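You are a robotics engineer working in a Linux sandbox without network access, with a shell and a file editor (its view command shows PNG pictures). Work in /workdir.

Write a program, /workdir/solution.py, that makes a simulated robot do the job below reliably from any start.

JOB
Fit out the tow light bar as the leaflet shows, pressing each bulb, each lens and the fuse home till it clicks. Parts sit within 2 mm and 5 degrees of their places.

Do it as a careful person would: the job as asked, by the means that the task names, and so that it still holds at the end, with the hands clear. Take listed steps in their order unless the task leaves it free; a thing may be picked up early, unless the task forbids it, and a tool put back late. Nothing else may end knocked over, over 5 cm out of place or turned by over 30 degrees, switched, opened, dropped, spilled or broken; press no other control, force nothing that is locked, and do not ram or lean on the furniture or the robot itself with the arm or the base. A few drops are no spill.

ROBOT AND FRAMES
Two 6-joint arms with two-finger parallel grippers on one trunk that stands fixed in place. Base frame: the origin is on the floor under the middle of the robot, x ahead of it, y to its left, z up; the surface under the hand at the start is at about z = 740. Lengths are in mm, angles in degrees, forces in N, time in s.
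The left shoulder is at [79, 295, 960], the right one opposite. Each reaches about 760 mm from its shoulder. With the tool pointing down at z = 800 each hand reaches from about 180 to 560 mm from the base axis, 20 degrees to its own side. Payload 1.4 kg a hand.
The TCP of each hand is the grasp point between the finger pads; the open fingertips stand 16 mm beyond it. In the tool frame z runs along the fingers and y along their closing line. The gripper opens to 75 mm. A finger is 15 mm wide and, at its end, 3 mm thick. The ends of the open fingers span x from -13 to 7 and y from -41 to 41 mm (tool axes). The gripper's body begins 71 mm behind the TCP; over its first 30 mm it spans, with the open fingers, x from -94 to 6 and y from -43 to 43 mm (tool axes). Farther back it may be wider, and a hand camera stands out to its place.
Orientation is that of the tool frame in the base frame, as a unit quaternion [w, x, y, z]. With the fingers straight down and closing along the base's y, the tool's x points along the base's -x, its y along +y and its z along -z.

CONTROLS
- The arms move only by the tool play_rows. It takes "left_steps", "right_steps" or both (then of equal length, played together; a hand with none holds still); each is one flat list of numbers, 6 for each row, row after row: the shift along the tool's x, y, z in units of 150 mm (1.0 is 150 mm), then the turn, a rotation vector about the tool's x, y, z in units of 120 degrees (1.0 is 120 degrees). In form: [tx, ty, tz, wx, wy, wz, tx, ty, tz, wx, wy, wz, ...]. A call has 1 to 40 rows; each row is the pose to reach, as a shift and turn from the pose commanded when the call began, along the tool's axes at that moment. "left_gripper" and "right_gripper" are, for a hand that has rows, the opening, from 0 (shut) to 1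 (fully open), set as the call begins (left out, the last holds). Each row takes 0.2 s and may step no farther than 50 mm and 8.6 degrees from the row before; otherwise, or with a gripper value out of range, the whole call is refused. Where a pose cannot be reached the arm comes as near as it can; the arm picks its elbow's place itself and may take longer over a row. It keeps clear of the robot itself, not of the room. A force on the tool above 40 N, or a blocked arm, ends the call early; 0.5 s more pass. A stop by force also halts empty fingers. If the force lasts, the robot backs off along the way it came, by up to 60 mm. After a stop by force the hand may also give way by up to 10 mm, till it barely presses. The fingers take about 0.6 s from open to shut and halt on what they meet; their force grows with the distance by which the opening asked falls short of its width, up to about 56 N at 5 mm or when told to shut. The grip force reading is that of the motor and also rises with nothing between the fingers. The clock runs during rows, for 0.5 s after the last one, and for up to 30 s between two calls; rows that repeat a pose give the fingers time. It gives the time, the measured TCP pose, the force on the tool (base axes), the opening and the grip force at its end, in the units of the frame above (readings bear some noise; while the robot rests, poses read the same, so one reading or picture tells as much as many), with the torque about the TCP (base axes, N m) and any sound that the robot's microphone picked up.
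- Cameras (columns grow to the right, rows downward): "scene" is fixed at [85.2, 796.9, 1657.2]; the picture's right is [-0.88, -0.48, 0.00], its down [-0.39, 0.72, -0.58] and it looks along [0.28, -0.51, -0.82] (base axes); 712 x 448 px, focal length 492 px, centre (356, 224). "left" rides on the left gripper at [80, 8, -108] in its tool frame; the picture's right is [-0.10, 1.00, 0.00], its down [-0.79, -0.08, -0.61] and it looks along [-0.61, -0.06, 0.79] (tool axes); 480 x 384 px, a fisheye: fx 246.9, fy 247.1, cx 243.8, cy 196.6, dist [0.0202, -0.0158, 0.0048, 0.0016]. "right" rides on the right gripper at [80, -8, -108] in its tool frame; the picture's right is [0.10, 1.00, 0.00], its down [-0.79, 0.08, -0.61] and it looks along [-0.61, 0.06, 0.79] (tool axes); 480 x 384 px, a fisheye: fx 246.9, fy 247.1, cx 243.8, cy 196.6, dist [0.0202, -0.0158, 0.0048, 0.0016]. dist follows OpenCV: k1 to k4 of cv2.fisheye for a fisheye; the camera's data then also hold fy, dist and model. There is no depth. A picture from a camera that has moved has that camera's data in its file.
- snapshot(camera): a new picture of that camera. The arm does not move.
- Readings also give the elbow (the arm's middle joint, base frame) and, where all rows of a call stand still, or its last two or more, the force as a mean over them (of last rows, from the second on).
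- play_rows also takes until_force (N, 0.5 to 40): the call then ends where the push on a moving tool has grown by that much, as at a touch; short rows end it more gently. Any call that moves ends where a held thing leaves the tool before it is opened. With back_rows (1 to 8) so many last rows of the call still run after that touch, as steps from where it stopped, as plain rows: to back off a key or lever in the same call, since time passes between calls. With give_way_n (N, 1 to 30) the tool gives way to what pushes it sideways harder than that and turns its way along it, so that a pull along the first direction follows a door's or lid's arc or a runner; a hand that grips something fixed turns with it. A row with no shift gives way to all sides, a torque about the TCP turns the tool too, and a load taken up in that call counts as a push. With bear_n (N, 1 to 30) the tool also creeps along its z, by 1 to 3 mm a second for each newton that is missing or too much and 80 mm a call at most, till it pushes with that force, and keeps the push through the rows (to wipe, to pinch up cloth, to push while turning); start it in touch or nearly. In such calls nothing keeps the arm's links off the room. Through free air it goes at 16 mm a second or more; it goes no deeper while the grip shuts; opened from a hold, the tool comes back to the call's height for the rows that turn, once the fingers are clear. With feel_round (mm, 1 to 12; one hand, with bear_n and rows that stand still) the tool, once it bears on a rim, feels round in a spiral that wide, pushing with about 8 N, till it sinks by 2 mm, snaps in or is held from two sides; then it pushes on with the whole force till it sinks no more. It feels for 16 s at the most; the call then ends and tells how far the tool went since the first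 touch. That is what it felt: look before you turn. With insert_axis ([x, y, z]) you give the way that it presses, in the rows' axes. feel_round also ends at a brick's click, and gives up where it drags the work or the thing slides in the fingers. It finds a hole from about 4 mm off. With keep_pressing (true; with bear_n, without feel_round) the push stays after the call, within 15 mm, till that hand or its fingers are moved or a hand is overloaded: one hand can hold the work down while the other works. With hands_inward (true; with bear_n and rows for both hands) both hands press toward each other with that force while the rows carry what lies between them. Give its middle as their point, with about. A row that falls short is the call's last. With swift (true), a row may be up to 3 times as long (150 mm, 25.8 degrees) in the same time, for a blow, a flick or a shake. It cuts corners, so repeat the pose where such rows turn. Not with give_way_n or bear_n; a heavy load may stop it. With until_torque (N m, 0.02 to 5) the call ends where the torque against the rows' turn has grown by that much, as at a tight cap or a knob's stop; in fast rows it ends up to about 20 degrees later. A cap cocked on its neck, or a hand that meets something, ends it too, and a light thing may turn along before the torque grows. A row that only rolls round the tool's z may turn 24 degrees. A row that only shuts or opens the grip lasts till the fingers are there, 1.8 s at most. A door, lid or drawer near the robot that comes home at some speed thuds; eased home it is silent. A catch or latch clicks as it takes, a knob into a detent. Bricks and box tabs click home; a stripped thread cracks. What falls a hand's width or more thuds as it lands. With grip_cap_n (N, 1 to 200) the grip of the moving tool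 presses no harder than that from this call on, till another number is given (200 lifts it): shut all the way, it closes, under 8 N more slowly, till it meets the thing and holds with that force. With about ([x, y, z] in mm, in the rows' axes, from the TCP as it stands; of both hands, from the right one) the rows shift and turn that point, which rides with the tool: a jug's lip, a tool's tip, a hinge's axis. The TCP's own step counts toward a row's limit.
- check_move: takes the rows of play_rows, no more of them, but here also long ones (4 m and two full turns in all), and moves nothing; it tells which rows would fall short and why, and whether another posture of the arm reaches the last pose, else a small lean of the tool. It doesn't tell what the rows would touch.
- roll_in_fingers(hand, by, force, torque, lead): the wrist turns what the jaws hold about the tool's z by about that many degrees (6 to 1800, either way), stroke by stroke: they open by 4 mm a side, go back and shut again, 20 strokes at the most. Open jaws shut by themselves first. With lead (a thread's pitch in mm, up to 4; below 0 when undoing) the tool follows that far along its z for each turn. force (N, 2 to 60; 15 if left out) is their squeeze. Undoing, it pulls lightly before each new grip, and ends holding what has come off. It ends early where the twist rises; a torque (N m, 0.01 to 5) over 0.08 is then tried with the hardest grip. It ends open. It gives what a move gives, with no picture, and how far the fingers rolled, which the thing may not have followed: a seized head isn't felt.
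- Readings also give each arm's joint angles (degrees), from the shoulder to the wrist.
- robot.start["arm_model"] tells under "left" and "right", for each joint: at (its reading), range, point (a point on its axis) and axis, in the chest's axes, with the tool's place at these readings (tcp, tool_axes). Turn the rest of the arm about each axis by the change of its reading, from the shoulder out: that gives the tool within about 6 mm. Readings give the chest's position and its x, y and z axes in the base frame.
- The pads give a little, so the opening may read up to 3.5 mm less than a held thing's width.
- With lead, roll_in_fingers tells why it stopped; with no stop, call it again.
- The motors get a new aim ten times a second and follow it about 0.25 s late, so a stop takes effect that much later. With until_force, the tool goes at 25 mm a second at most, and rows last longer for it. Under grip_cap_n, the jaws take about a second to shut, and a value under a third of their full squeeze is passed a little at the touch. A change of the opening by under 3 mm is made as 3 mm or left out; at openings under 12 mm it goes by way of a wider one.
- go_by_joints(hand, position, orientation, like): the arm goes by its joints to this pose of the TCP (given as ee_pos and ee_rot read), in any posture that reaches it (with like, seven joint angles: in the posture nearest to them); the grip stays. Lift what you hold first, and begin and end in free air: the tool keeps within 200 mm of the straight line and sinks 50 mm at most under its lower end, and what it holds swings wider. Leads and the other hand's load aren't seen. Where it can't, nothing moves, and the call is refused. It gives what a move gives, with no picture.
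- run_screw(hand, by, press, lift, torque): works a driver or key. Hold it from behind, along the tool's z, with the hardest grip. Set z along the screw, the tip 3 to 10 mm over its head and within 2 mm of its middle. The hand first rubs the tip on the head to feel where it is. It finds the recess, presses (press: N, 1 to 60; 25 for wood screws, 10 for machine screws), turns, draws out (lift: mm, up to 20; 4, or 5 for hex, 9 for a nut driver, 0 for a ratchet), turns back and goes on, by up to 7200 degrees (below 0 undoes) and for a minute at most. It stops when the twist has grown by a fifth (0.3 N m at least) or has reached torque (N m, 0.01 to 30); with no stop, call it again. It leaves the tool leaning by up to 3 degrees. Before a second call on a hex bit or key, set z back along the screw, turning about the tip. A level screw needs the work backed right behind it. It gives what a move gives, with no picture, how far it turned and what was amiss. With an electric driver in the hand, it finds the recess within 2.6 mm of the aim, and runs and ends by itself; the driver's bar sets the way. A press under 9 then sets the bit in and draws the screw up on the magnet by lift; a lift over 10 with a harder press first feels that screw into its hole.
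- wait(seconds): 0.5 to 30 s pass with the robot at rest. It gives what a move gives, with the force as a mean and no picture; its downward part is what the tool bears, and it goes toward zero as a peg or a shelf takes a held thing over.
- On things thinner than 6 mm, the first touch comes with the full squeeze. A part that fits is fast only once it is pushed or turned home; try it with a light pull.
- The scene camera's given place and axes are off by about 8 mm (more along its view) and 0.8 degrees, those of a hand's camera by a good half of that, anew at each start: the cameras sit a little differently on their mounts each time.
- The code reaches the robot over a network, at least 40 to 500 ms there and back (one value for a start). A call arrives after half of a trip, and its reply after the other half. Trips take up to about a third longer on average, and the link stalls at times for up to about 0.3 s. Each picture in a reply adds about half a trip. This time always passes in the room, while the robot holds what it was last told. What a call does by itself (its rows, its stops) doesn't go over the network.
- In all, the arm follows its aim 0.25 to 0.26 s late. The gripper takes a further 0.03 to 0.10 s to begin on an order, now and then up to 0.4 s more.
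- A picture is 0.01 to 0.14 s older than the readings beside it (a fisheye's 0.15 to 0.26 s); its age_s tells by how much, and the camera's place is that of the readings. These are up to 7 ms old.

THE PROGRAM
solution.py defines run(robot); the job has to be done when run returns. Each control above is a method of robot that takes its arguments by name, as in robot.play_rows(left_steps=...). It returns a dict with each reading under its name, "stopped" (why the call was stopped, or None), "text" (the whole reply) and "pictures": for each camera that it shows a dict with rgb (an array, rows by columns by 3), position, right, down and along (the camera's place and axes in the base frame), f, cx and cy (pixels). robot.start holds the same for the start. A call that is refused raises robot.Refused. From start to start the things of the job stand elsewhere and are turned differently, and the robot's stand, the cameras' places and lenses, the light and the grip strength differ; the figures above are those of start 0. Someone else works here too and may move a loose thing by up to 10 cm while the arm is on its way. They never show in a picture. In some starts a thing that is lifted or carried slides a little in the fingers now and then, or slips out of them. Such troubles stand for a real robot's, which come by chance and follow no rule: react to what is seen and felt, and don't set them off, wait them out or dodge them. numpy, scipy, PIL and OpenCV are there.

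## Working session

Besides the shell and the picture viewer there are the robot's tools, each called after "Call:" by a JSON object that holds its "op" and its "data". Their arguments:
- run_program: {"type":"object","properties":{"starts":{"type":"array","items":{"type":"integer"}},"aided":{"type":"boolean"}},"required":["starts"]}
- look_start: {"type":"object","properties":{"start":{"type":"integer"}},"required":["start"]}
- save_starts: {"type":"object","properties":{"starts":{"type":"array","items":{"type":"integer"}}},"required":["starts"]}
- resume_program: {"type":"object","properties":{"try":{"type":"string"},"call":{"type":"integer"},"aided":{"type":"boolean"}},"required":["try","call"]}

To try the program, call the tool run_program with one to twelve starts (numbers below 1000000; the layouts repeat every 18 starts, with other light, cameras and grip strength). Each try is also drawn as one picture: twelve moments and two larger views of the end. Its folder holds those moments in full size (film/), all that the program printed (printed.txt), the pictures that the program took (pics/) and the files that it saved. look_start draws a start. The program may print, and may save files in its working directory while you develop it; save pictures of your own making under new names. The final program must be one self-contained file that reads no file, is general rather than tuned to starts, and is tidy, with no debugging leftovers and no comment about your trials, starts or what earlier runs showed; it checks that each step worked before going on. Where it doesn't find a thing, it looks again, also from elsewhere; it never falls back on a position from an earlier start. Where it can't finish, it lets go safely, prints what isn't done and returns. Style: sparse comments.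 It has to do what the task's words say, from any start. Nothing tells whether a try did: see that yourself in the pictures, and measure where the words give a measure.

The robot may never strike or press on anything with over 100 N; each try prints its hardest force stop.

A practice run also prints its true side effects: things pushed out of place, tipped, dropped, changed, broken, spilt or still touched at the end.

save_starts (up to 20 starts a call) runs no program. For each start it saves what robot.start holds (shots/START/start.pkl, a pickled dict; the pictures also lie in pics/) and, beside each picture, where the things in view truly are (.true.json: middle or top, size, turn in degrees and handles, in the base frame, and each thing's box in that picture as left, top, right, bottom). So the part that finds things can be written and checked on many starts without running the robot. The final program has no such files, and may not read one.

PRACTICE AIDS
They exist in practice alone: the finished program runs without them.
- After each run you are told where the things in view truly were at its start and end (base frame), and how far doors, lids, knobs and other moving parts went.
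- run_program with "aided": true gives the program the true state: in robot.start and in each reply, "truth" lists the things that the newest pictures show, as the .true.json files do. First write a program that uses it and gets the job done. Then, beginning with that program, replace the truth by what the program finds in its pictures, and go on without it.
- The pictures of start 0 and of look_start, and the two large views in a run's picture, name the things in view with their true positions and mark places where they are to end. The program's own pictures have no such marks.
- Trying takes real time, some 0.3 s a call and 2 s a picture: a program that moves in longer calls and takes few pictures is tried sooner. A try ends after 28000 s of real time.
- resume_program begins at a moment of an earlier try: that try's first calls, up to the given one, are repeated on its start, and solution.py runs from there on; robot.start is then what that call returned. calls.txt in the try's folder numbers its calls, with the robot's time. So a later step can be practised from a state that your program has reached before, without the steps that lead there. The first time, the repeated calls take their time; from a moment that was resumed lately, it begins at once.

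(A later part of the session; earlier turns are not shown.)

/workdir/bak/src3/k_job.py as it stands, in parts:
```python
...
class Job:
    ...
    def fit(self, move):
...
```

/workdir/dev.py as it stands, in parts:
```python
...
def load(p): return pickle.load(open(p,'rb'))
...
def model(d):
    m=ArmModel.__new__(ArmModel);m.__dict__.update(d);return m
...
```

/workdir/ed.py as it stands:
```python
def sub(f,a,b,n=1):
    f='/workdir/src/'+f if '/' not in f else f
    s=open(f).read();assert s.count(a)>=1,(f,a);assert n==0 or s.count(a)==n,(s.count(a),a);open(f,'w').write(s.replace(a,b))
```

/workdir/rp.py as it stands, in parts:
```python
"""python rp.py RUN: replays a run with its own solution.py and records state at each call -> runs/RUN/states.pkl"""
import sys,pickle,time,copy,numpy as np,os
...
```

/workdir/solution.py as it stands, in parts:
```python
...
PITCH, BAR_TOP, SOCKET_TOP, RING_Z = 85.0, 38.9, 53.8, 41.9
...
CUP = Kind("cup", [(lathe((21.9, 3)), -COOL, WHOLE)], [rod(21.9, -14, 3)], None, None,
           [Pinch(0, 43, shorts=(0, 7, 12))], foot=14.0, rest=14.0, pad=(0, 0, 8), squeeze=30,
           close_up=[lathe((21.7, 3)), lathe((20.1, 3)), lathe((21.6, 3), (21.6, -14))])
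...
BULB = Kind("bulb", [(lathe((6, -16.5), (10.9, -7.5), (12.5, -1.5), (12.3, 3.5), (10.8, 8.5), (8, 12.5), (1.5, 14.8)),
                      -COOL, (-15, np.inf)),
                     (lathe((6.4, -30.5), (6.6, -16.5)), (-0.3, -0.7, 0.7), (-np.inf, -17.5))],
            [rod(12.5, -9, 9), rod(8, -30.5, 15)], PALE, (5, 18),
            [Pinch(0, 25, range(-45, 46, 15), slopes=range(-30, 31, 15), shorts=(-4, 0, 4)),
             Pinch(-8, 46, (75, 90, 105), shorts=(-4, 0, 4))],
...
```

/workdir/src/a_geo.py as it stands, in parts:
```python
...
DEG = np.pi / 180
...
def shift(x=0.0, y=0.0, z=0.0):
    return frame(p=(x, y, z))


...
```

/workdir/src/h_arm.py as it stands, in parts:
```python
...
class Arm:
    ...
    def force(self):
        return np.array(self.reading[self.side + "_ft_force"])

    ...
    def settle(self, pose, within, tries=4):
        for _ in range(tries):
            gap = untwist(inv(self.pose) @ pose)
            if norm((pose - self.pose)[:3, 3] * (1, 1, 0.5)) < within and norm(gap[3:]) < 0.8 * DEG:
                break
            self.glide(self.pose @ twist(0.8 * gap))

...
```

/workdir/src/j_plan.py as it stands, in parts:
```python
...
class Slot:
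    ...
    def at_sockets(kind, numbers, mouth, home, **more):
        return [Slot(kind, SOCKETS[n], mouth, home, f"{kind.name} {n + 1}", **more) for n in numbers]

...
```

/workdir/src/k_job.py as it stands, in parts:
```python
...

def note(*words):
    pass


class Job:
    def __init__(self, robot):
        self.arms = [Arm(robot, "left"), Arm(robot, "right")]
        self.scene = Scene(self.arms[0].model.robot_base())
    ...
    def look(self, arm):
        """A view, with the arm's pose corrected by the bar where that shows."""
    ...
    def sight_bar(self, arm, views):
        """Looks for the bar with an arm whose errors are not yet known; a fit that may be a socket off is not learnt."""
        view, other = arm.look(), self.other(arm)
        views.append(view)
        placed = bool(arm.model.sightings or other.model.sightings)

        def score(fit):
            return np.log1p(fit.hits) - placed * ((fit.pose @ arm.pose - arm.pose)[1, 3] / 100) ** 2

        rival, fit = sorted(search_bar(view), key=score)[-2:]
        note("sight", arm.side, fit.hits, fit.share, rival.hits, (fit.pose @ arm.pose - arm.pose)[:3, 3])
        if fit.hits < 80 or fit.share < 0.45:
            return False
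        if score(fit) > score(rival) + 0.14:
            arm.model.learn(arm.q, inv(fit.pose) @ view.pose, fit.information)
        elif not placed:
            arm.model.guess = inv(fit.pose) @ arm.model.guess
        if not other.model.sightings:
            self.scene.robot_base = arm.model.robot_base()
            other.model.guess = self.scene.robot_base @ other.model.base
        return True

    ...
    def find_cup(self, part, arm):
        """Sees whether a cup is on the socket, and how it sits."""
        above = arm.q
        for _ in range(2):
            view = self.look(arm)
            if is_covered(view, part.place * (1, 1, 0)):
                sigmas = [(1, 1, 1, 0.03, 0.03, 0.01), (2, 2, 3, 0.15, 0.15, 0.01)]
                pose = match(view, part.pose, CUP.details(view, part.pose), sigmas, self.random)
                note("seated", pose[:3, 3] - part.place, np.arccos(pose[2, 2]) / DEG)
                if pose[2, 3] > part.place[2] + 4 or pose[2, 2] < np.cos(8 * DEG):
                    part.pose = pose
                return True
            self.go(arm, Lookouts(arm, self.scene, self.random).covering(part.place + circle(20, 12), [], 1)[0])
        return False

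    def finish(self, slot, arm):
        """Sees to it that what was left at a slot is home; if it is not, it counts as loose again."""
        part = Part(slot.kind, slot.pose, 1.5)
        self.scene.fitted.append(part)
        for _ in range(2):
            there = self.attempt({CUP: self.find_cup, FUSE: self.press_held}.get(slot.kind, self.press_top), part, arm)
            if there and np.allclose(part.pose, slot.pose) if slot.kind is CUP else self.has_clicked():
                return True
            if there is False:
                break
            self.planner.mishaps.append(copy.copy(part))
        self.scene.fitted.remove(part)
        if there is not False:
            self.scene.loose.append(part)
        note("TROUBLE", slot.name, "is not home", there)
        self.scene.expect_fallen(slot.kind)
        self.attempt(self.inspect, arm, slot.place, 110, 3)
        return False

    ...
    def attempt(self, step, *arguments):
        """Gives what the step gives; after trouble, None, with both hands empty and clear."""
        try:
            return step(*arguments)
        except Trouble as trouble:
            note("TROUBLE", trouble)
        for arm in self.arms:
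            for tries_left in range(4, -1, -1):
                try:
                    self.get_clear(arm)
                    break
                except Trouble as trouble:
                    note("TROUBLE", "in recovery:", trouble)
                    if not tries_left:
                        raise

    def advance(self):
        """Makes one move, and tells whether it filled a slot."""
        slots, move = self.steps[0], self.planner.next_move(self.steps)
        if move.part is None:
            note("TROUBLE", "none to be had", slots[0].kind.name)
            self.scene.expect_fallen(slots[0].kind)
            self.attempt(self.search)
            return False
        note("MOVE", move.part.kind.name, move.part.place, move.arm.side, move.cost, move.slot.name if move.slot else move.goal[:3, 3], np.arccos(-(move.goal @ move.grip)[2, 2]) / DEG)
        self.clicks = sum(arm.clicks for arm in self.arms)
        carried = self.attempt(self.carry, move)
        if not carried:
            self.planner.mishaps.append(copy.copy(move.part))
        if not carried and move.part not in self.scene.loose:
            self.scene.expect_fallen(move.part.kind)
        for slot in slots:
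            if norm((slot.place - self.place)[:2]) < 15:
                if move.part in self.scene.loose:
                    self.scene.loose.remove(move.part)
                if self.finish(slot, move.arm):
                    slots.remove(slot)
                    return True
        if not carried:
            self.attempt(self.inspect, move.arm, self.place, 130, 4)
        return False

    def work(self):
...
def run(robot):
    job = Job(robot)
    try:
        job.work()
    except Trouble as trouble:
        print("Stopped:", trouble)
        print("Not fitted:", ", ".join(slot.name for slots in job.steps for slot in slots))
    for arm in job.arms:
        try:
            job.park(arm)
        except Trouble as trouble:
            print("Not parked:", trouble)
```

```bash
cd /workdir; python - <<'E'
from ed import sub
sub('k_job.py','''            arm.model.guess = inv(fit.pose) @ arm.model.guess
''','''            arm.model.guess = shift(*(inv(fit.pose) @ arm.pose - arm.pose)[:2, 3]) @ arm.model.guess
''')
sub('h_arm.py','''            if norm((pose - self.pose)[:3, 3] * (1, 1, 0.5)) < within and norm(gap[3:]) < 0.8 * DEG:
                break
''','''            there = norm((pose - self.pose)[:3, 3] * (1, 1, 0.5)) < within and norm(gap[3:]) < 0.8 * DEG
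            if there or self.force[2] > 7:
                break
''')
sub('k_job.py','''        except Trouble as trouble:
            note("TROUBLE", trouble)
        for arm''','''        except Trouble as trouble:
            report(trouble)
        for arm''')
sub('k_job.py','''                    note("TROUBLE", "in recovery:", trouble)
''','''                    report(trouble)
''')
sub('k_job.py','''        note("TROUBLE", slot.name, "is not home", there)
''','''        report(f"{slot.name} is not home")
''')
sub('k_job.py','''            note("TROUBLE", "none to be had", slots[0].kind.name)
''','''            report(f"no {slots[0].kind.name} is in sight and in reach")
''')
sub('k_job.py','''def note(*words):
    pass
''','''def note(*words):
    pass


def report(trouble):
    print("Setback:", trouble)
''')
E
cat >> devtail.py <<'E'
def report(trouble):
    note("TROUBLE", trouble)
E
cat > build.py <<'E'
"""python build.py [tail.py]: concatenates src (+ an experiment tail) + dev logging; 'final' leaves logging out."""
import glob,sys,re
a=sys.argv[1:]
files=sorted(glob.glob('/workdir/src/[a-z]_*.py'))
s=''.join(open(f).read() for f in files)
if a!=['final']:
    for t in a: s+='\n\n'+open(t).read()
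    s+=open('/workdir/devtail.py').read()
else:
    s=s.replace('def note(*words):\n    pass\n\n\n','')
    s=re.sub(r'(?m)^ *note\(.*\n','',s)
    assert 'note(' not in s
open('/workdir/solution.py','w').write(s)
compile(s,'solution.py','exec');print(len(s.splitlines()),'lines')
E
python build.py final; awk 'length>125{print FILENAME": "FNR": "length}' solution.py; cat src/a_geo.py src/b_view.py
python - <<'E'
import pickle,glob,numpy as np
F=[]
for f in sorted(glob.glob('/workdir/runs/023_*/calls.pkl')):
    s,log=pickle.load(open(f,'rb'));v=[]
    for n,kw,r in log:
        if n=='play_rows':
            side='left' if 'left_steps' in kw else 'right'
            if r[side+'_ee_pos'][2]>870: v.append(r[side+'_ft_force'][2])
    print(f.split('/')[3],len(v),np.percentile(v,[0,1,50,99,100]).round(1))
E
```

```text
1822 lines
solution.py: 1198: 126
"""Fits out the tow light bar: reflector cups, bulbs, lenses, fuse.

Lengths are in mm. Things are placed in the bar's frame: origin on the table
under the middle socket, x away from the robot, y to the left, z up.
"""
import copy
import itertools
import re
from dataclasses import dataclass, replace

import cv2
import numpy as np
from numpy.linalg import inv, norm
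from scipy.spatial.transform import Rotation

DEG = np.pi / 180
UP = np.array([0.0, 0.0, 1.0])
TABLE_Z = 740.0


# ---------------------------------------------------------------- geometry

def unit(v):
    return v / (norm(v, axis=-1, keepdims=True) + 1e-12)


def dot(a, b):
    return np.sum(a * b, axis=-1)


def wrap(angle):
    return (angle + np.pi) % (2 * np.pi) - np.pi


def rot(vector):
    vector = np.asarray(vector, float)
    return Rotation.from_rotvec(vector.reshape(-1, 3)).as_matrix().reshape(vector.shape + (3,))


def frame(R=np.eye(3), p=(0, 0, 0)):
    R, p = np.asarray(R, float), np.asarray(p, float)
    T = np.zeros(np.broadcast_shapes(R.shape[:-2], p.shape[:-1]) + (4, 4))
    T[..., :3, :3], T[..., :3, 3], T[..., 3, 3] = R, p, 1
    return T


def shift(x=0.0, y=0.0, z=0.0):
    return frame(p=(x, y, z))


def spin(angle):
    return frame(rot(np.multiply.outer(angle, UP)))


def twist(x):
    return frame(rot(x[..., 3:]), x[..., :3])


def untwist(T):
    turn = Rotation.from_matrix(T[..., :3, :3].reshape(-1, 3, 3)).as_rotvec()
    return np.concatenate([T[..., :3, 3], turn.reshape(T.shape[:-2] + (3,))], axis=-1)


def apply(T, points):
    return points @ np.swapaxes(T[..., :3, :3], -1, -2) + T[..., None, :3, 3]


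def tool_axes(heading, tilt):
    """Fingers leaning from straight down toward the heading, closing level."""
    heading, tilt = np.broadcast_arrays(heading, tilt)
    ahead = np.stack([np.cos(heading), np.sin(heading), 0 * heading], -1)
    z = ahead * np.sin(tilt)[..., None] - UP * np.cos(tilt)[..., None]
    y = np.cross(UP, ahead)
    return np.stack([np.cross(y, z), y, z], -1)


def circle(radius, n, z=0.0):
    a = np.linspace(0, 2 * np.pi, n, endpoint=False)
    return np.c_[radius * np.cos(a), radius * np.sin(a), np.full(n, z)]


def corners(xs, ys, zs):
    return np.array(list(itertools.product(xs, ys, zs)), float)


# -------------------------------------------------------------- kinematics

SHOULDER, UPPER_ARM, FOREARM, WRIST, TOOL_X, TOOL_Z = 20.0, 264.0, 252.25, 74.0, 44.0, 166.3
JOINT_LOW = np.array([-140, -25, -158, -99, -84, -115]) * DEG
JOINT_HIGH = np.array([140, 170, -8, 71, 84, 115]) * DEG
JOINT_STIFFNESS = np.array([80, 80, 80, 10, 10, 10]) * 1000.0


def chain(q):
    """Tool pose, joint points and joint axes, from the shoulder's upright axis."""
    swivel, side, roll = q[..., 0], q[..., 4, None], q[..., 5, None]
    out = np.stack([np.cos(swivel), np.sin(swivel), 0 * swivel], -1)
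    left = np.cross(UP, out)
    slope = np.cumsum(q[..., 1:4], axis=-1)[..., None]
    links = np.cos(slope) * out[..., None, :] + np.sin(slope) * UP
    shoulder = SHOULDER * out
    elbow = shoulder + UPPER_ARM * links[..., 0, :]
    wrist = elbow + FOREARM * links[..., 1, :]
    hub = wrist + WRIST * links[..., 2, :]
    hinge = np.cross(links[..., 2, :], left)
    z = np.cos(side) * links[..., 2, :] + np.sin(side) * left
    x = -np.cos(roll) * hinge - np.sin(roll) * np.cross(z, hinge)
    pose = frame(np.stack([x, np.cross(z, x), z], -1), hub + TOOL_X * x + TOOL_Z * z)
    points = np.stack([0 * out, shoulder, elbow, wrist, hub, hub], -2)
    axes = np.stack([0 * out + UP, -left, -left, -left, np.cross(links[..., 2, :], left), z], -2)
    return pose, points, axes


def joints_for(T):
    """Joint angles for tool poses; a pose out of reach gets a straight elbow."""
    x, z = T[..., :3, 0], T[..., :3, 2]
    hub = T[..., :3, 3] - TOOL_X * x - TOOL_Z * z
    swivel = np.arctan2(hub[..., 1], hub[..., 0])
    out = np.stack([np.cos(swivel), np.sin(swivel), 0 * swivel], -1)
    left = np.cross(UP, out)
    last = np.arctan2(z[..., 2], dot(z, out))
    last = wrap(last + np.pi / 2) - np.pi / 2
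    hinge = -np.sin(last)[..., None] * out + np.cos(last)[..., None] * UP
    reach = dot(hub, out) - WRIST * np.cos(last) - SHOULDER
    rise = hub[..., 2] - WRIST * np.sin(last)
    cosine = (reach ** 2 + rise ** 2 - UPPER_ARM ** 2 - FOREARM ** 2) / (2 * UPPER_ARM * FOREARM)
    bend = np.arccos(np.clip(cosine, -1, 1))
    first = np.arctan2(rise, reach) + np.arctan2(FOREARM * np.sin(bend), UPPER_ARM + FOREARM * np.cos(bend))
    side = np.arcsin(np.clip(dot(z, left), -1, 1))
    roll = np.arctan2(-dot(x, np.cross(z, hinge)), -dot(x, hinge))
    return np.stack([swivel, first, -bend, last - first + bend, side, roll], -1)


def joint_room(q):
    return np.minimum(q - JOINT_LOW, JOINT_HIGH - q).min(axis=-1)


def jacobian(q, point):
    _, points, axes = chain(q)
    return np.vstack([np.cross(axes, point - points).T, axes.T])


TUCKED = joints_for(frame(tool_axes(0.0, 10 * DEG), (300, 0, 10)))


def tucked(swivel):
    return np.r_[swivel, TUCKED[1:]]


# ------------------------------------------------------------------ vision

GREY = np.array([0.4, 0.45, 0.15])
COOL = np.array([0.0, 0.3, 0.7])


class View:
    """A fisheye picture and the pose that it was taken from."""

    def __init__(self, picture, pose):
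        self.rgb = cv2.GaussianBlur(picture["rgb"].astype(np.float32), (0, 0), 0.6)
        self.focal = np.array([picture["f"], picture["fy"]])
        self.centre = np.array([picture["cx"], picture["cy"]])
        self.dist = np.r_[np.asarray(picture["dist"])[::-1], 1.0]
        self.pose = pose
        rows, columns = np.indices(self.rgb.shape[:2])
        self.free = (np.hypot(columns - self.centre[0], rows - self.centre[1]) < 262).astype(np.uint8)

    def pixels(self, points, pose=np.eye(4)):
        """Where points, given in the frame of a pose, show in the picture."""
        T = inv(self.pose) @ pose
        local = points @ T[:3, :3].T + T[:3, 3]
        off = norm(local[..., :2], axis=-1) + 1e-9
        angle = np.arctan2(off, local[..., 2])
        scale = angle * np.polyval(self.dist, angle ** 2) / off
        return local[..., :2] * scale[..., None] * self.focal + self.centre

    def rays(self, pixels):
        flat = (pixels - self.centre) / self.focal
        bent = norm(flat, axis=-1, keepdims=True) + 1e-9
        angle = bent
        for _ in range(4):
            angle = bent / np.polyval(self.dist, angle ** 2)
        return np.concatenate([flat / bent * np.sin(angle), np.cos(angle)], -1) @ self.pose[:3, :3].T

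    def on_level(self, pixels, z):
        rays, eye = self.rays(pixels), self.pose[:3, 3]
        return eye + rays * (z - eye[2]) / np.minimum(rays[..., 2:], -1e-3)

    def eye(self, pose):
        return (inv(pose) @ self.pose[:, 3])[:3]

    def colours(self, pixels):
        return sample(self.rgb, pixels, cv2.INTER_CUBIC)

    def is_free(self, pixels):
        return sample(self.free, pixels, cv2.INTER_NEAREST) > 0

    def cover(self, points, pose, margin):
        """Marks the convex outline of something in the foreground as hiding what is behind."""
        hull = cv2.convexHull(self.pixels(points, pose).round().astype(np.int32))
        cv2.fillConvexPoly(self.free, hull, 0)
        cv2.polylines(self.free, [hull], True, 0, 2 * margin + 1)


def sample(image, pixels, method):
    grid = pixels.reshape(-1, pixels.shape[-2] if pixels.ndim > 2 else 1, 2).astype(np.float32)
    if not grid.size:
        return np.zeros(pixels.shape[:-1] + image.shape[2:])
    return cv2.remap(image, grid, None, method).reshape(pixels.shape[:-1] + image.shape[2:])


# An edge sample is a row: its point, the direction across it, and the mix of
# red, green and blue that rises in that direction.

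def creases(points, tangents, mix, radius=0.0, face=(0, 0, 0)):
    extra = np.r_[mix, radius, face]
    return np.c_[points, tangents, np.tile(extra, (len(points), 1))]


def straight(a, b, n, mix, **more):
    a, b = np.array(a, float), np.array(b, float)
    points = a + (b - a) * (np.arange(n)[:, None] + 0.5) / n
    return creases(points, np.tile(unit(b - a), (n, 1)), mix, **more)


def round_crease(centre, radius, n, mix, sense=1, bead=0.0):
    ring = circle(1.0, n)
    return creases(centre + radius * ring, sense * np.cross(UP, ring), mix, bead)


def seen_from(eye, table):
    """Edge samples of creases and round beads."""
    points, face = table[:, :3], table[:, 10:13]
    across = unit(np.cross(points - eye, table[:, 3:6]))
    facing = dot(unit(eye - points), face) >= 0.1 * norm(face, axis=1)
    return np.c_[points + across * table[:, 9:10], across, table[:, 6:9]][facing]


def silhouette(eye, points, mix, spacing=2.0):
    """Edge samples round the outline of a convex body."""
    ahead = unit(points.mean(axis=0) - eye)
    across = np.linalg.svd(ahead[None])[2][1:]
    flat = (points - eye) @ across.T / ((points - eye) @ ahead)[:, None]
    hull = points[cv2.convexHull(1000 * flat.astype(np.float32), returnPoints=False).ravel()]
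    steps = np.roll(hull, -1, axis=0) - hull
    lengths = norm(np.cross(steps, ahead), axis=1)
    ends = np.cumsum(lengths)
    at = np.arange(spacing / 2, ends[-1], spacing)
    side = np.searchsorted(ends, at)
    found = hull[side] + steps[side] * (1 - (ends[side] - at) / lengths[side])[:, None]
    out = unit(np.cross(found - eye, steps[side]))
    out *= np.sign(dot(out, found - points.mean(axis=0)))[:, None]
    return np.c_[found, out, np.tile(mix, (len(found), 1))]


def find_edges(view, pose, edges, reach, least):
    """Offsets in pixels to the real edges, their slopes by the pose, and which were found."""
    points, across = edges[:, :3], edges[:, 3:6]
    size = norm(points - view.eye(pose), axis=1, keepdims=True) / view.focal[0]
    steps = np.arange(-reach - 1, reach + 1.01, 0.5)
    lines = view.pixels(points[:, None] + (across * size)[:, None] * steps[:, None], pose)
    profile = dot(view.colours(lines), edges[:, None, 6:9])
    rise, steps = profile[:, 2:] - profile[:, :-2], steps[1:-1]
    best = np.argmax((rise * (1 - 0.3 * np.abs(steps) / reach))[:, 1:-1], axis=1) + 1
    each = np.arange(len(edges))
    before, peak, after = rise[each, best - 1], rise[each, best], rise[each, best + 1]
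    offset = steps[best] + 0.25 * (after - before) / np.maximum(2 * peak - before - after, 1e-3)
    found = (peak > least) & (peak >= np.maximum(before, after)) & view.is_free(lines[each, best + 1])
    return np.where(found, offset, 0), np.c_[across, np.cross(points, across)] / size, found


class Fit:
    """Moves a pose till its outline lies on the edges in the views; sigma is its freedom along the outer axes."""

    def __init__(self, views, pose, outline, sigma, reaches, least=8.0):
        start, axes = pose, np.kron(np.eye(2), pose[:3, :3])
        prior = axes.T @ np.diag(1 / np.square(sigma)) @ axes
        for reach in reaches:
            parts = [find_edges(view, pose, outline(view, pose), reach, least) for view in views]
            offset, slope, found = (np.concatenate(part) for part in zip(*parts))
            offset, slope = offset[found], slope[found]
            drift, step = untwist(inv(start) @ pose), np.zeros(6)
            for scale in np.geomspace(reach / 2, 0.25 + reach / 12, 5):
                weight = 1 / (1 + ((offset - slope @ step) / scale) ** 2) / (0.5 + reach / 4) ** 2
                self.information = slope.T @ (slope * weight[:, None])
                step = np.linalg.solve(self.information + prior, slope.T @ (weight * offset) - prior @ drift)
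            pose = pose @ twist(step)
        self.pose = pose
        self.hits = int(np.sum(np.abs(offset - slope @ step) < 0.7))
        self.share = self.hits / max(len(found), 1)


def match(view, pose, edges, sigmas, random):
    """The likeliest pose near a given one by edges of any colour.

    The first sigma is the usual error along the outer axes; the others are believed if the picture is clear.
    """
    edges = edges[view.is_free(view.pixels(edges[:, :3], pose))]
    pixel = edges[:, 3:6] * norm(edges[:, :3] - view.eye(pose), axis=1, keepdims=True) / view.focal[0]
    origin, results = shift(*pose[:3, 3]), [(-np.inf, pose)]
    for sigma in sigmas if len(edges) > 10 else ():
        mean, spread = np.zeros(6), np.diag(np.square(sigma))
        for span in (1.2, 0.8, 0.6, 0.6, 0.6):
            trials = random.multivariate_normal(mean, spread, 800)
            poses = origin @ twist(trials) @ inv(origin) @ pose
            outer, inner = (view.colours(view.pixels(apply(poses, edges[:, :3] + way * pixel))) for way in (span, -span))
            contrast = norm(outer - inner, axis=-1) / span
            strength = np.mean(contrast / (contrast + 30), axis=-1)
            score = 100 * strength - 3 * np.log1p(np.sum((trials / sigmas[0]) ** 2, axis=1) / 4)
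            best = np.argsort(-score)[:30]
            mean, spread = trials[best].mean(axis=0), 2 * np.cov(trials[best].T)
        results.append((score[best[0]], origin @ twist(mean) @ inv(origin) @ pose))
    return max(results, key=lambda result: result[0])[1]
023_start21 139 [-1.4 -1.3  0.   1.1  1.1]
023_start22 176 [-1.9 -1.4 -0.1  1.2  1.7]
023_start24 231 [-1.4 -1.1 -0.1  1.3  1.6]
023_start26 153 [-1.6 -1.3 -0.1  1.   1.5]
023_start27 301 [-1.6 -1.4  0.   1.2  1.7]
023_start28 141 [-1.5 -1.4  0.   1.2  1.4]
023_start30 130 [-1.1 -1.1  0.   1.4  1.9]
023_start31 205 [-1.6 -1.1  0.   1.3  4.5]
023_start32 394 [-1.7 -1.4 -0.1  1.1  1.8]
023_start33 139 [-1.3 -1.3 -0.1  1.3  1.6]
023_start34 150 [-2.1 -1.3 -0.1  1.2  1.3]
023_start35 212 [-1.7 -1.4 -0.1  1.2  1.3]
```

```bash
cd /workdir; ls runs | grep ^007; sed -n 1198p solution.py; python - <<'E'
import re,ast,sys
src=open('/workdir/solution.py').read();t=ast.parse(src)
names=[]
for n in ast.walk(t):
    if isinstance(n,(ast.FunctionDef,ast.ClassDef)): names.append(n.name)
    if isinstance(n,ast.Name) and isinstance(n.ctx,ast.Store): names.append(n.id)
    if isinstance(n,ast.Attribute) and isinstance(n.ctx,ast.Store): names.append(n.attr)
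    if isinstance(n,ast.arg): names.append(n.arg)
for n in sorted(set(names)):
    if len(re.findall(r'\b'+n+r'\b',src))<2: print('unused',n)
# locals never read
for fn in ast.walk(t):
    if isinstance(fn,ast.FunctionDef):
        st={n.id for n in ast.walk(fn) if isinstance(n,ast.Name) and isinstance(n.ctx,ast.Store)}|{a.arg for a in fn.args.args}
        ld={n.id for n in ast.walk(fn) if isinstance(n,ast.Name) and isinstance(n.ctx,ast.Load)}
        if st-ld-{'_','self'}: print(fn.name,st-ld-{'_','self'})
E
```

```text
007_start3
    return [at_sockets(CUP, range(5), SOCKET_TOP, BAR_TOP, touch=2.0, drop=7.0), at_sockets(BULB, range(5), SOCKET_TOP, 42.3),
unused run
find_cup {'above'}
```

```bash
cd /workdir; python - <<'E'
from ed import sub
sub('j_plan.py','''    return [at_sockets(CUP, range(5), SOCKET_TOP, BAR_TOP, touch=2.0, drop=7.0), at_sockets(BULB, range(5), SOCKET_TOP, 42.3),
            *lenses, [Slot''','''    return [at_sockets(CUP, range(5), SOCKET_TOP, BAR_TOP, touch=2.0, drop=7.0),
            at_sockets(BULB, range(5), SOCKET_TOP, 42.3), *lenses,
            [Slot''')
sub('k_job.py','''        above = arm.q
        for _ in range(2):
            view = self.look(arm)
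            if is_covered''','''        for _ in range(2):
            view = self.look(arm)
            if is_covered''')
sub('k_job.py','''        job.work()
    except''','''        job.work()
        print("All parts are fitted.")
    except''')
E
python build.py final; cp solution.py bak/final_a.py
```

```text
1823 lines
```

Call:
{"op": "run_program", "data": {"starts": [36,37,38,39,40,41,42,43,44,45,46,47]}}

```text
start 36: the program ran to its end; ended at 1286 s after 609 calls; force stops 0; side effects: none; picture: runs/026_start36/film.png
truly, at the start (base frame, mm): reflector cup middle [312.0, 411.0, 748.0], turned 3.0 degrees; reflector cup middle [544.0, 541.0, 748.0], turned 148.0 degrees; reflector cup middle [641.0, -21.0, 748.0], turned -170.0 degrees; reflector cup middle [731.0, 508.0, 748.0], turned 50.0 degrees; reflector cup middle [675.0, -232.0, 748.0], turned 155.0 degrees; push-in bulb middle [497.0, 237.0, 751.0], turned 118.0 degrees; amber beehive lens middle [506.0, -215.0, 768.0], turned -60.0 degrees; push-in bulb middle [491.0, 407.0, 754.0], turned 76.0 degrees; red beehive lens middle [314.0, 627.0, 768.0], turned 15.0 degrees; push-in bulb middle [482.0, 36.0, 751.0], turned 126.0 degrees; white beehive lens middle [608.0, -320.0, 768.0], turned 53.0 degrees; push-in bulb middle [259.0, 33.0, 751.0], turned -168.0 degrees; red beehive lens middle [234.0, -112.0, 768.0], turned 120.0 degrees; push-in bulb middle [494.0, 116.0, 751.0], turned 76.0 degrees; amber beehive lens middle [343.0, 235.0, 768.0], turned -100.0 degrees; green fuse middle [349.0, 10.0, 744.0], turned 22.0 degrees
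truly, at the end (base frame, mm): reflector cup middle [560.0, 184.0, 788.0], turned -42.0 degrees; reflector cup middle [559.0, 270.0, 788.0], turned 117.0 degrees; reflector cup middle [560.0, 100.0, 788.0], turned -124.0 degrees; reflector cup middle [750.0, 510.0, 748.0], turned 83.0 degrees; reflector cup middle [560.0, 15.0, 788.0], turned 171.0 degrees; push-in bulb middle [497.0, 237.0, 751.0], turned 118.0 degrees; amber beehive lens middle [506.0, -215.0, 768.0], turned -60.0 degrees; push-in bulb middle [491.0, 407.0, 754.0], turned 76.0 degrees; red beehive lens middle [314.0, 627.0, 768.0], turned 15.0 degrees; push-in bulb middle [482.0, 36.0, 751.0], turned 126.0 degrees; white beehive lens middle [608.0, -320.0, 768.0], turned 53.0 degrees; push-in bulb middle [259.0, 33.0, 751.0], turned -168.0 degrees; red beehive lens middle [234.0, -112.0, 768.0], turned 120.0 degrees; push-in bulb middle [494.0, 116.0, 751.0], turned 76.0 degrees; amber beehive lens middle [343.0, 235.0, 768.0], turned -100.0 degrees; green fuse middle [349.0, 10.0, 744.0], turned 22.0 degrees
Setback: no room to take the cup this way
Setback: no room to take the cup this way
Setback: the cup is not between the fingers as it should be
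Setback: no cup is in sight and in reach
Setback: no room to take the cup this way
Setback: no cup is in sight and in reach
Setback: no cup is in sight and in reach
Setback: no cup is in sight and in reach
Setback: no cup is in sight and in reach
Setback: no cup is in sight and in reach
Setback: no cup is in sight and in reach
Setback: no cup is in sight and in reach
Stopped: no cup could be fitted
Not fitted: cup 5, bulb 1, bulb 2, bulb 3, bulb 4, bulb 5, white lens 3, red lens 2, red lens 4, amber lens 1, amber lens 5, fuse

start 37: the program ran to its end; ended at 1287 s after 746 calls; force stops 0; side effects: none; picture: runs/026_start37/film.png
truly, at the start (base frame, mm): reflector cup middle [231.0, 609.0, 748.0], turned -102.0 degrees; reflector cup middle [440.0, 565.0, 748.0], turned 28.0 degrees; reflector cup middle [314.0, 64.0, 748.0], turned -89.0 degrees; reflector cup middle [462.0, 664.0, 748.0], turned 46.0 degrees; reflector cup middle [475.0, 18.0, 748.0], turned -54.0 degrees; push-in bulb middle [523.0, 586.0, 751.0], turned -21.0 degrees; amber beehive lens middle [629.0, -106.0, 768.0], turned -108.0 degrees; push-in bulb middle [567.0, 256.0, 751.0], turned -90.0 degrees; red beehive lens middle [324.0, 478.0, 768.0], turned 1.0 degrees; push-in bulb middle [389.0, 88.0, 751.0], turned -158.0 degrees; white beehive lens middle [508.0, -137.0, 768.0], turned 68.0 degrees; push-in bulb middle [325.0, 204.0, 751.0], turned -174.0 degrees; red beehive lens middle [259.0, 222.0, 768.0], turned -5.0 degrees; push-in bulb middle [322.0, 294.0, 751.0], turned -109.0 degrees; amber beehive lens middle [589.0, 564.0, 768.0], turned 31.0 degrees; green fuse middle [554.0, -18.0, 744.0], turned -27.0 degrees
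truly, at the end (base frame, mm): amber beehive lens middle [510.0, 505.0, 809.0], turned -5.0 degrees; red beehive lens middle [510.0, 420.0, 809.0], turned -13.0 degrees; white beehive lens middle [510.0, 335.0, 809.0], turned 113.0 degrees; red beehive lens middle [510.0, 250.0, 809.0], turned 41.0 degrees; amber beehive lens middle [510.0, 165.0, 809.0], turned -2.0 degrees; green fuse middle [510.0, 90.0, 797.0], turned 90.0 degrees; card box left lid wing middle [333.0, -814.0, 741.0], turned to 0.0 degrees (shut 90.0, open 0.0); card box lid flap middle [445.0, -715.0, 741.0], turned to 0.0 degrees (shut 90.0, open 0.0); bulb block middle [393.0, 313.0, 749.0], turned -90.0 degrees; card box lid middle [445.0, -817.0, 741.0], turned to 0.0 degrees (shut 90.0, open 0.0); card box left back ear middle [323.0, -925.0, 741.0], turned to 0.0 degrees (shut 90.0, open 0.0)
truly, parts that move: card box left lid wing turns from 90 (shut) to 0 (open) degrees: 0 at the start, 0 to 0 on the way, 0 at the end; card box lid flap turns from 90 (shut) to 0 (open) degrees: 0 at the start, 0 to 0 on the way, 0 at the end; card box lid turns from 90 (shut) to 0 (open) degrees: 0 at the start, 0 to 0 on the way, 0 at the end; card box left back ear turns from 90 (shut) to 0 (open) degrees: 0 at the start, 0 to 0 on the way, 0 at the end
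Setback: the fingers do not get round the part
All parts are fitted.

start 38: the program ran to its end; ended at 1396 s after 788 calls; force stops 0; side effects: none; picture: runs/026_start38/film.png
truly, at the start (base frame, mm): reflector cup middle [302.0, 140.0, 748.0], turned 113.0 degrees; reflector cup middle [323.0, 393.0, 748.0], turned 40.0 degrees; reflector cup middle [285.0, -217.0, 748.0], turned -139.0 degrees; reflector cup middle [632.0, 475.0, 748.0], turned -122.0 degrees; reflector cup middle [380.0, -300.0, 748.0], turned 81.0 degrees; push-in bulb middle [400.0, 16.0, 751.0], turned -119.0 degrees; amber beehive lens middle [482.0, -462.0, 768.0], turned -180.0 degrees; push-in bulb middle [343.0, 6.0, 751.0], turned 122.0 degrees; red beehive lens middle [606.0, 338.0, 768.0], turned -179.0 degrees; push-in bulb middle [299.0, -128.0, 751.0], turned -115.0 degrees; white beehive lens middle [385.0, -211.0, 768.0], turned -81.0 degrees; push-in bulb middle [289.0, -365.0, 751.0], turned -135.0 degrees; red beehive lens middle [636.0, -304.0, 768.0], turned -59.0 degrees; push-in bulb middle [567.0, -5.0, 751.0], turned -26.0 degrees; amber beehive lens middle [274.0, 217.0, 768.0], turned -7.0 degrees; green fuse middle [594.0, -128.0, 744.0], turned 129.0 degrees
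truly, at the end (base frame, mm): amber beehive lens middle [510.0, -135.0, 809.0], turned -151.0 degrees; red beehive lens middle [510.0, 120.0, 809.0], turned 164.0 degrees; white beehive lens middle [510.0, 35.0, 809.0], turned -65.0 degrees; red beehive lens middle [510.0, -50.0, 809.0], turned -29.0 degrees; amber beehive lens middle [510.0, 205.0, 809.0], turned 18.0 degrees; green fuse middle [510.0, -211.0, 798.0], turned 89.0 degrees
All parts are fitted.

start 39: the program ran to its end; ended at 1525 s after 775 calls; force stops 0; side effects: none; picture: runs/026_start39/film.png
truly, at the start (base frame, mm): reflector cup middle [422.0, 424.0, 748.0], turned -14.0 degrees; reflector cup middle [583.0, 368.0, 748.0], turned -35.0 degrees; reflector cup middle [581.0, -160.0, 748.0], turned 175.0 degrees; reflector cup middle [589.0, 199.0, 748.0], turned -44.0 degrees; reflector cup middle [610.0, -367.0, 748.0], turned -135.0 degrees; push-in bulb middle [592.0, 315.0, 751.0], turned 85.0 degrees; amber beehive lens middle [416.0, -314.0, 768.0], turned 61.0 degrees; push-in bulb middle [359.0, 287.0, 751.0], turned 128.0 degrees; red beehive lens middle [200.0, 203.0, 768.0], turned 90.0 degrees; push-in bulb middle [284.0, -14.0, 751.0], turned -179.0 degrees; white beehive lens middle [590.0, -535.0, 768.0], turned 160.0 degrees; push-in bulb middle [346.0, -185.0, 751.0], turned -2.0 degrees; red beehive lens middle [574.0, 32.0, 768.0], turned 65.0 degrees; push-in bulb middle [288.0, -126.0, 751.0], turned -125.0 degrees; amber beehive lens middle [433.0, 246.0, 768.0], turned 137.0 degrees; green fuse middle [357.0, -234.0, 744.0], turned 11.0 degrees
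truly, at the end (base frame, mm): amber beehive lens middle [510.0, -185.0, 809.0], turned 75.0 degrees; red beehive lens middle [510.0, 70.0, 809.0], turned -161.0 degrees; white beehive lens middle [510.0, -15.0, 809.0], turned -140.0 degrees; red beehive lens middle [510.0, -100.0, 809.0], turned -10.0 degrees; amber beehive lens middle [510.0, 155.0, 809.0], turned 120.0 degrees; green fuse middle [510.0, -260.0, 797.0], turned 90.0 degrees
All parts are fitted.

start 40: the program ran to its end; ended at 2600 s after 1227 calls; force stops 0; side effects: none; picture: runs/026_start40/film.png
truly, at the start (base frame, mm): reflector cup middle [590.0, 261.0, 748.0], turned 26.0 degrees; reflector cup middle [226.0, 335.0, 748.0], turned -3.0 degrees; reflector cup middle [559.0, -602.0, 748.0], turned -105.0 degrees; reflector cup middle [505.0, 261.0, 748.0], turned 133.0 degrees; reflector cup middle [618.0, -343.0, 748.0], turned 136.0 degrees; push-in bulb middle [357.0, 296.0, 751.0], turned -51.0 degrees; amber beehive lens middle [482.0, -383.0, 768.0], turned -11.0 degrees; push-in bulb middle [427.0, 123.0, 751.0], turned -97.0 degrees; red beehive lens middle [284.0, -149.0, 768.0], turned -130.0 degrees; push-in bulb middle [344.0, 136.0, 751.0], turned 93.0 degrees; white beehive lens middle [282.0, -264.0, 768.0], turned 21.0 degrees; push-in bulb middle [434.0, -131.0, 751.0], turned 93.0 degrees; red beehive lens middle [411.0, -304.0, 768.0], turned -80.0 degrees; push-in bulb middle [444.0, -69.0, 751.0], turned -95.0 degrees; amber beehive lens middle [341.0, 224.0, 768.0], turned 148.0 degrees; green fuse middle [296.0, -363.0, 744.0], turned -29.0 degrees
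truly, at the end (base frame, mm): amber beehive lens middle [510.0, -235.0, 809.0], turned 62.0 degrees; red beehive lens middle [510.0, 20.0, 809.0], turned -100.0 degrees; white beehive lens middle [510.0, -65.0, 809.0], turned 6.0 degrees; red beehive lens middle [510.0, -150.0, 809.0], turned -64.0 degrees; amber beehive lens middle [510.0, 105.0, 809.0], turned 134.0 degrees; green fuse middle [321.0, -439.0, 755.0], turned -85.0 degrees
Setback: right arm: stopped in row 6 (right hand): the held thing left the tool; the commanded pose is now the measured one
Setback: lost the fuse
Setback: no fuse is in sight and in reach
Setback: no fuse is in sight and in reach
Setback: no fuse is in sight and in reach
Setback: no fuse is in sight and in reach
Setback: no fuse is in sight and in reach
Setback: no fuse is in sight and in reach
Setback: no fuse is in sight and in reach
Setback: no fuse is in sight and in reach
Setback: no fuse is in sight and in reach
Setback: no fuse is in sight and in reach
Setback: no fuse is in sight and in reach
Stopped: no fuse could be fitted
Not fitted: fuse

start 41: the program ran to its end; ended at 1623 s after 862 calls; force stops 0; side effects: none; picture: runs/026_start41/film.png
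truly, at the start (base frame, mm): reflector cup middle [301.0, 120.0, 748.0], turned -136.0 degrees; reflector cup middle [250.0, 298.0, 748.0], turned 86.0 degrees; reflector cup middle [319.0, -305.0, 748.0], turned 146.0 degrees; reflector cup middle [626.0, 257.0, 748.0], turned 90.0 degrees; reflector cup middle [323.0, -214.0, 748.0], turned 75.0 degrees; push-in bulb middle [258.0, 202.0, 751.0], turned 50.0 degrees; amber beehive lens middle [417.0, -480.0, 768.0], turned -15.0 degrees; push-in bulb middle [422.0, 118.0, 751.0], turned -74.0 degrees; red beehive lens middle [306.0, -115.0, 768.0], turned -8.0 degrees; push-in bulb middle [442.0, -332.0, 751.0], turned 121.0 degrees; white beehive lens middle [396.0, -401.0, 768.0], turned -9.0 degrees; push-in bulb middle [563.0, -134.0, 751.0], turned -108.0 degrees; red beehive lens middle [576.0, -431.0, 768.0], turned 80.0 degrees; push-in bulb middle [436.0, 43.0, 751.0], turned 113.0 degrees; amber beehive lens middle [452.0, 352.0, 768.0], turned -156.0 degrees; green fuse middle [586.0, -201.0, 744.0], turned -1.0 degrees
truly, at the end (base frame, mm): reflector cup middle [510.0, -235.0, 788.0], turned 60.0 degrees; amber beehive lens middle [510.0, -235.0, 809.0], turned 20.0 degrees; push-in bulb middle [510.0, -235.0, 806.0], turned -155.0 degrees; red beehive lens middle [510.0, 20.0, 809.0], turned 23.0 degrees; white beehive lens middle [510.0, -65.0, 809.0], turned 36.0 degrees; red beehive lens middle [510.0, -150.0, 809.0], turned 109.0 degrees; amber beehive lens middle [510.0, 105.0, 809.0], turned 173.0 degrees; green fuse middle [510.0, -310.0, 797.0], turned 90.0 degrees
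Setback: the cup is not between the fingers as it should be
All parts are fitted.

start 42: the program ran to its end; ended at 1312 s after 748 calls; force stops 0; side effects: none; picture: runs/026_start42/film.png
truly, at the start (base frame, mm): reflector cup middle [314.0, 269.0, 748.0], turned -140.0 degrees; reflector cup middle [602.0, 434.0, 748.0], turned 167.0 degrees; reflector cup middle [563.0, -367.0, 748.0], turned -9.0 degrees; reflector cup middle [464.0, 410.0, 748.0], turned 28.0 degrees; reflector cup middle [626.0, -280.0, 748.0], turned -21.0 degrees; push-in bulb middle [307.0, 50.0, 751.0], turned 121.0 degrees; amber beehive lens middle [342.0, -186.0, 768.0], turned 171.0 degrees; push-in bulb middle [353.0, 84.0, 751.0], turned 178.0 degrees; red beehive lens middle [523.0, 259.0, 768.0], turned 21.0 degrees; push-in bulb middle [313.0, -31.0, 751.0], turned 47.0 degrees; white beehive lens middle [299.0, -272.0, 768.0], turned 162.0 degrees; push-in bulb middle [302.0, 203.0, 751.0], turned 117.0 degrees; red beehive lens middle [657.0, -456.0, 768.0], turned -63.0 degrees; push-in bulb middle [629.0, -1.0, 751.0], turned 33.0 degrees; amber beehive lens middle [614.0, 246.0, 768.0], turned -67.0 degrees; green fuse middle [367.0, -90.0, 744.0], turned 140.0 degrees
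truly, at the end (base frame, mm): amber beehive lens middle [560.0, -185.0, 809.0], turned 171.0 degrees; red beehive lens middle [560.0, 70.0, 809.0], turned 20.0 degrees; white beehive lens middle [560.0, -15.0, 809.0], turned -152.0 degrees; red beehive lens middle [560.0, -100.0, 809.0], turned -34.0 degrees; amber beehive lens middle [560.0, 155.0, 809.0], turned -97.0 degrees; green fuse middle [560.0, -260.0, 797.0], turned 90.0 degrees
All parts are fitted.

start 43: the program ran to its end; ended at 1632 s after 929 calls; force stops 0; side effects: none; picture: runs/026_start43/film.png
truly, at the start (base frame, mm): reflector cup middle [588.0, 252.0, 748.0], turned -57.0 degrees; reflector cup middle [335.0, 139.0, 748.0], turned 87.0 degrees; reflector cup middle [273.0, -473.0, 748.0], turned -152.0 degrees; reflector cup middle [292.0, 320.0, 748.0], turned -57.0 degrees; reflector cup middle [444.0, -447.0, 748.0], turned 87.0 degrees; push-in bulb middle [354.0, -75.0, 751.0], turned 104.0 degrees; amber beehive lens middle [243.0, -346.0, 768.0], turned 68.0 degrees; push-in bulb middle [250.0, 26.0, 751.0], turned -59.0 degrees; red beehive lens middle [578.0, 40.0, 768.0], turned 125.0 degrees; push-in bulb middle [267.0, -129.0, 751.0], turned -148.0 degrees; white beehive lens middle [351.0, -407.0, 768.0], turned 96.0 degrees; push-in bulb middle [259.0, -69.0, 751.0], turned -52.0 degrees; red beehive lens middle [606.0, -413.0, 768.0], turned -37.0 degrees; push-in bulb middle [407.0, -249.0, 751.0], turned 120.0 degrees; amber beehive lens middle [415.0, 203.0, 768.0], turned 152.0 degrees; green fuse middle [314.0, 25.0, 744.0], turned -13.0 degrees
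truly, at the end (base frame, mm): amber beehive lens middle [510.0, -185.0, 809.0], turned 157.0 degrees; red beehive lens middle [510.0, 70.0, 809.0], turned 99.0 degrees; white beehive lens middle [510.0, -15.0, 809.0], turned 140.0 degrees; red beehive lens middle [510.0, -100.0, 809.0], turned 8.0 degrees; amber beehive lens middle [510.0, 155.0, 809.0], turned 152.0 degrees; green fuse middle [510.0, -260.0, 797.0], turned 90.0 degrees
Setback: the cup is not between the fingers as it should be
Setback: no fuse is in sight and in reach
All parts are fitted.

start 44: the program ran to its end; ended at 1454 s after 762 calls; force stops 0; side effects: none; picture: runs/026_start44/film.png
truly, at the start (base frame, mm): reflector cup middle [612.0, 418.0, 748.0], turned -75.0 degrees; reflector cup middle [389.0, 368.0, 748.0], turned -67.0 degrees; reflector cup middle [687.0, -168.0, 748.0], turned -158.0 degrees; reflector cup middle [624.0, 570.0, 748.0], turned -71.0 degrees; reflector cup middle [532.0, -360.0, 748.0], turned -35.0 degrees; push-in bulb middle [622.0, 106.0, 751.0], turned 66.0 degrees; amber beehive lens middle [423.0, -336.0, 768.0], turned -1.0 degrees; push-in bulb middle [485.0, 33.0, 751.0], turned 115.0 degrees; red beehive lens middle [467.0, 345.0, 768.0], turned -88.0 degrees; push-in bulb middle [363.0, 52.0, 751.0], turned 146.0 degrees; white beehive lens middle [376.0, -190.0, 768.0], turned -66.0 degrees; push-in bulb middle [640.0, 309.0, 751.0], turned 34.0 degrees; red beehive lens middle [340.0, 197.0, 768.0], turned -72.0 degrees; push-in bulb middle [519.0, -225.0, 751.0], turned -142.0 degrees; amber beehive lens middle [371.0, 522.0, 768.0], turned 93.0 degrees; green fuse middle [336.0, -21.0, 744.0], turned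 -74.0 degrees
truly, at the end (base frame, mm): amber beehive lens middle [560.0, -35.0, 809.0], turned 28.0 degrees; red beehive lens middle [560.0, 50.0, 809.0], turned -118.0 degrees; white beehive lens middle [560.0, 135.0, 809.0], turned -22.0 degrees; red beehive lens middle [560.0, 220.0, 809.0], turned -73.0 degrees; amber beehive lens middle [560.0, 305.0, 809.0], turned 62.0 degrees; green fuse middle [560.0, -110.0, 797.0], turned 90.0 degrees
All parts are fitted.

start 45: the program ran to its end; ended at 1798 s after 823 calls; force stops 0; side effects: none; picture: runs/026_start45/film.png
truly, at the start (base frame, mm): reflector cup middle [336.0, 501.0, 748.0], turned 96.0 degrees; reflector cup middle [398.0, 377.0, 748.0], turned 148.0 degrees; reflector cup middle [503.0, -269.0, 748.0], turned 52.0 degrees; reflector cup middle [623.0, 543.0, 748.0], turned 37.0 degrees; reflector cup middle [685.0, -355.0, 748.0], turned 7.0 degrees; push-in bulb middle [492.0, 44.0, 751.0], turned -48.0 degrees; amber beehive lens middle [267.0, -218.0, 768.0], turned 85.0 degrees; push-in bulb middle [392.0, 133.0, 751.0], turned 25.0 degrees; red beehive lens middle [612.0, 395.0, 768.0], turned 24.0 degrees; push-in bulb middle [398.0, 269.0, 751.0], turned -176.0 degrees; white beehive lens middle [398.0, -306.0, 768.0], turned 163.0 degrees; push-in bulb middle [349.0, -167.0, 751.0], turned 135.0 degrees; red beehive lens middle [455.0, -181.0, 768.0], turned 8.0 degrees; push-in bulb middle [602.0, -242.0, 751.0], turned 13.0 degrees; amber beehive lens middle [292.0, 199.0, 768.0], turned -144.0 degrees; green fuse middle [331.0, -49.0, 744.0], turned -61.0 degrees
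truly, at the end (base frame, mm): amber beehive lens middle [560.0, 255.0, 809.0], turned 161.0 degrees; red beehive lens middle [560.0, 170.0, 809.0], turned -5.0 degrees; white beehive lens middle [560.0, 85.0, 809.0], turned -153.0 degrees; red beehive lens middle [560.0, 0.0, 809.0], turned 24.0 degrees; amber beehive lens middle [560.0, -85.0, 809.0], turned 172.0 degrees; green fuse middle [560.0, -160.0, 797.0], turned 89.0 degrees
Setback: the bulb is no longer there
All parts are fitted.

start 46: the program ran to its end; ended at 1442 s after 703 calls; force stops 0; side effects: none; picture: runs/026_start46/film.png
truly, at the start (base frame, mm): reflector cup middle [663.0, 480.0, 748.0], turned -118.0 degrees; reflector cup middle [517.0, 601.0, 748.0], turned 6.0 degrees; reflector cup middle [427.0, -243.0, 748.0], turned -81.0 degrees; reflector cup middle [286.0, 483.0, 748.0], turned -115.0 degrees; reflector cup middle [685.0, -177.0, 748.0], turned 137.0 degrees; push-in bulb middle [435.0, 451.0, 751.0], turned -57.0 degrees; amber beehive lens middle [589.0, -313.0, 768.0], turned 42.0 degrees; push-in bulb middle [311.0, 59.0, 751.0], turned -152.0 degrees; red beehive lens middle [312.0, 226.0, 768.0], turned -61.0 degrees; push-in bulb middle [392.0, -154.0, 751.0], turned -170.0 degrees; white beehive lens middle [308.0, -242.0, 768.0], turned -101.0 degrees; push-in bulb middle [243.0, 102.0, 751.0], turned 123.0 degrees; red beehive lens middle [488.0, -175.0, 768.0], turned -178.0 degrees; push-in bulb middle [383.0, 361.0, 751.0], turned -87.0 degrees; amber beehive lens middle [526.0, 404.0, 768.0], turned -122.0 degrees; green fuse middle [299.0, -63.0, 744.0], turned 150.0 degrees
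truly, at the end (base frame, mm): amber beehive lens middle [510.0, -35.0, 809.0], turned 71.0 degrees; red beehive lens middle [510.0, 220.0, 809.0], turned -62.0 degrees; white beehive lens middle [510.0, 135.0, 809.0], turned -58.0 degrees; red beehive lens middle [510.0, 50.0, 809.0], turned 153.0 degrees; amber beehive lens middle [510.0, 305.0, 809.0], turned -167.0 degrees; green fuse middle [510.0, -110.0, 797.0], turned 90.0 degrees
All parts are fitted.

start 47: the program ran to its end; ended at 1353 s after 761 calls; force stops 0; side effects: none; picture: runs/026_start47/film.png
truly, at the start (base frame, mm): reflector cup middle [509.0, 115.0, 748.0], turned 9.0 degrees; reflector cup middle [296.0, 0.0, 748.0], turned -87.0 degrees; reflector cup middle [380.0, -562.0, 748.0], turned -29.0 degrees; reflector cup middle [391.0, 161.0, 748.0], turned -113.0 degrees; reflector cup middle [479.0, -624.0, 748.0], turned -82.0 degrees; push-in bulb middle [258.0, -311.0, 751.0], turned -158.0 degrees; amber beehive lens middle [257.0, -478.0, 768.0], turned 123.0 degrees; push-in bulb middle [411.0, -3.0, 751.0], turned -148.0 degrees; red beehive lens middle [276.0, -156.0, 768.0], turned -90.0 degrees; push-in bulb middle [587.0, -175.0, 751.0], turned -26.0 degrees; white beehive lens middle [487.0, -475.0, 768.0], turned 80.0 degrees; push-in bulb middle [416.0, -372.0, 751.0], turned 147.0 degrees; red beehive lens middle [704.0, -466.0, 768.0], turned -62.0 degrees; push-in bulb middle [255.0, -253.0, 751.0], turned 173.0 degrees; amber beehive lens middle [512.0, 200.0, 768.0], turned 119.0 degrees; green fuse middle [354.0, -148.0, 744.0], turned -85.0 degrees
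truly, at the end (base frame, mm): reflector cup middle [510.0, -335.0, 788.0], turned -135.0 degrees; amber beehive lens middle [510.0, -335.0, 809.0], turned -165.0 degrees; red beehive lens middle [510.0, -80.0, 809.0], turned -105.0 degrees; white beehive lens middle [510.0, -165.0, 809.0], turned 170.0 degrees; push-in bulb middle [510.0, -335.0, 806.0], turned -68.0 degrees; red beehive lens middle [510.0, -250.0, 809.0], turned -63.0 degrees; amber beehive lens middle [510.0, 5.0, 809.0], turned 106.0 degrees; green fuse middle [510.0, -410.0, 797.0], turned 90.0 degrees; scrap tray middle [422.0, 865.0, 755.0], turned -90.0 degrees
All parts are fitted.
```

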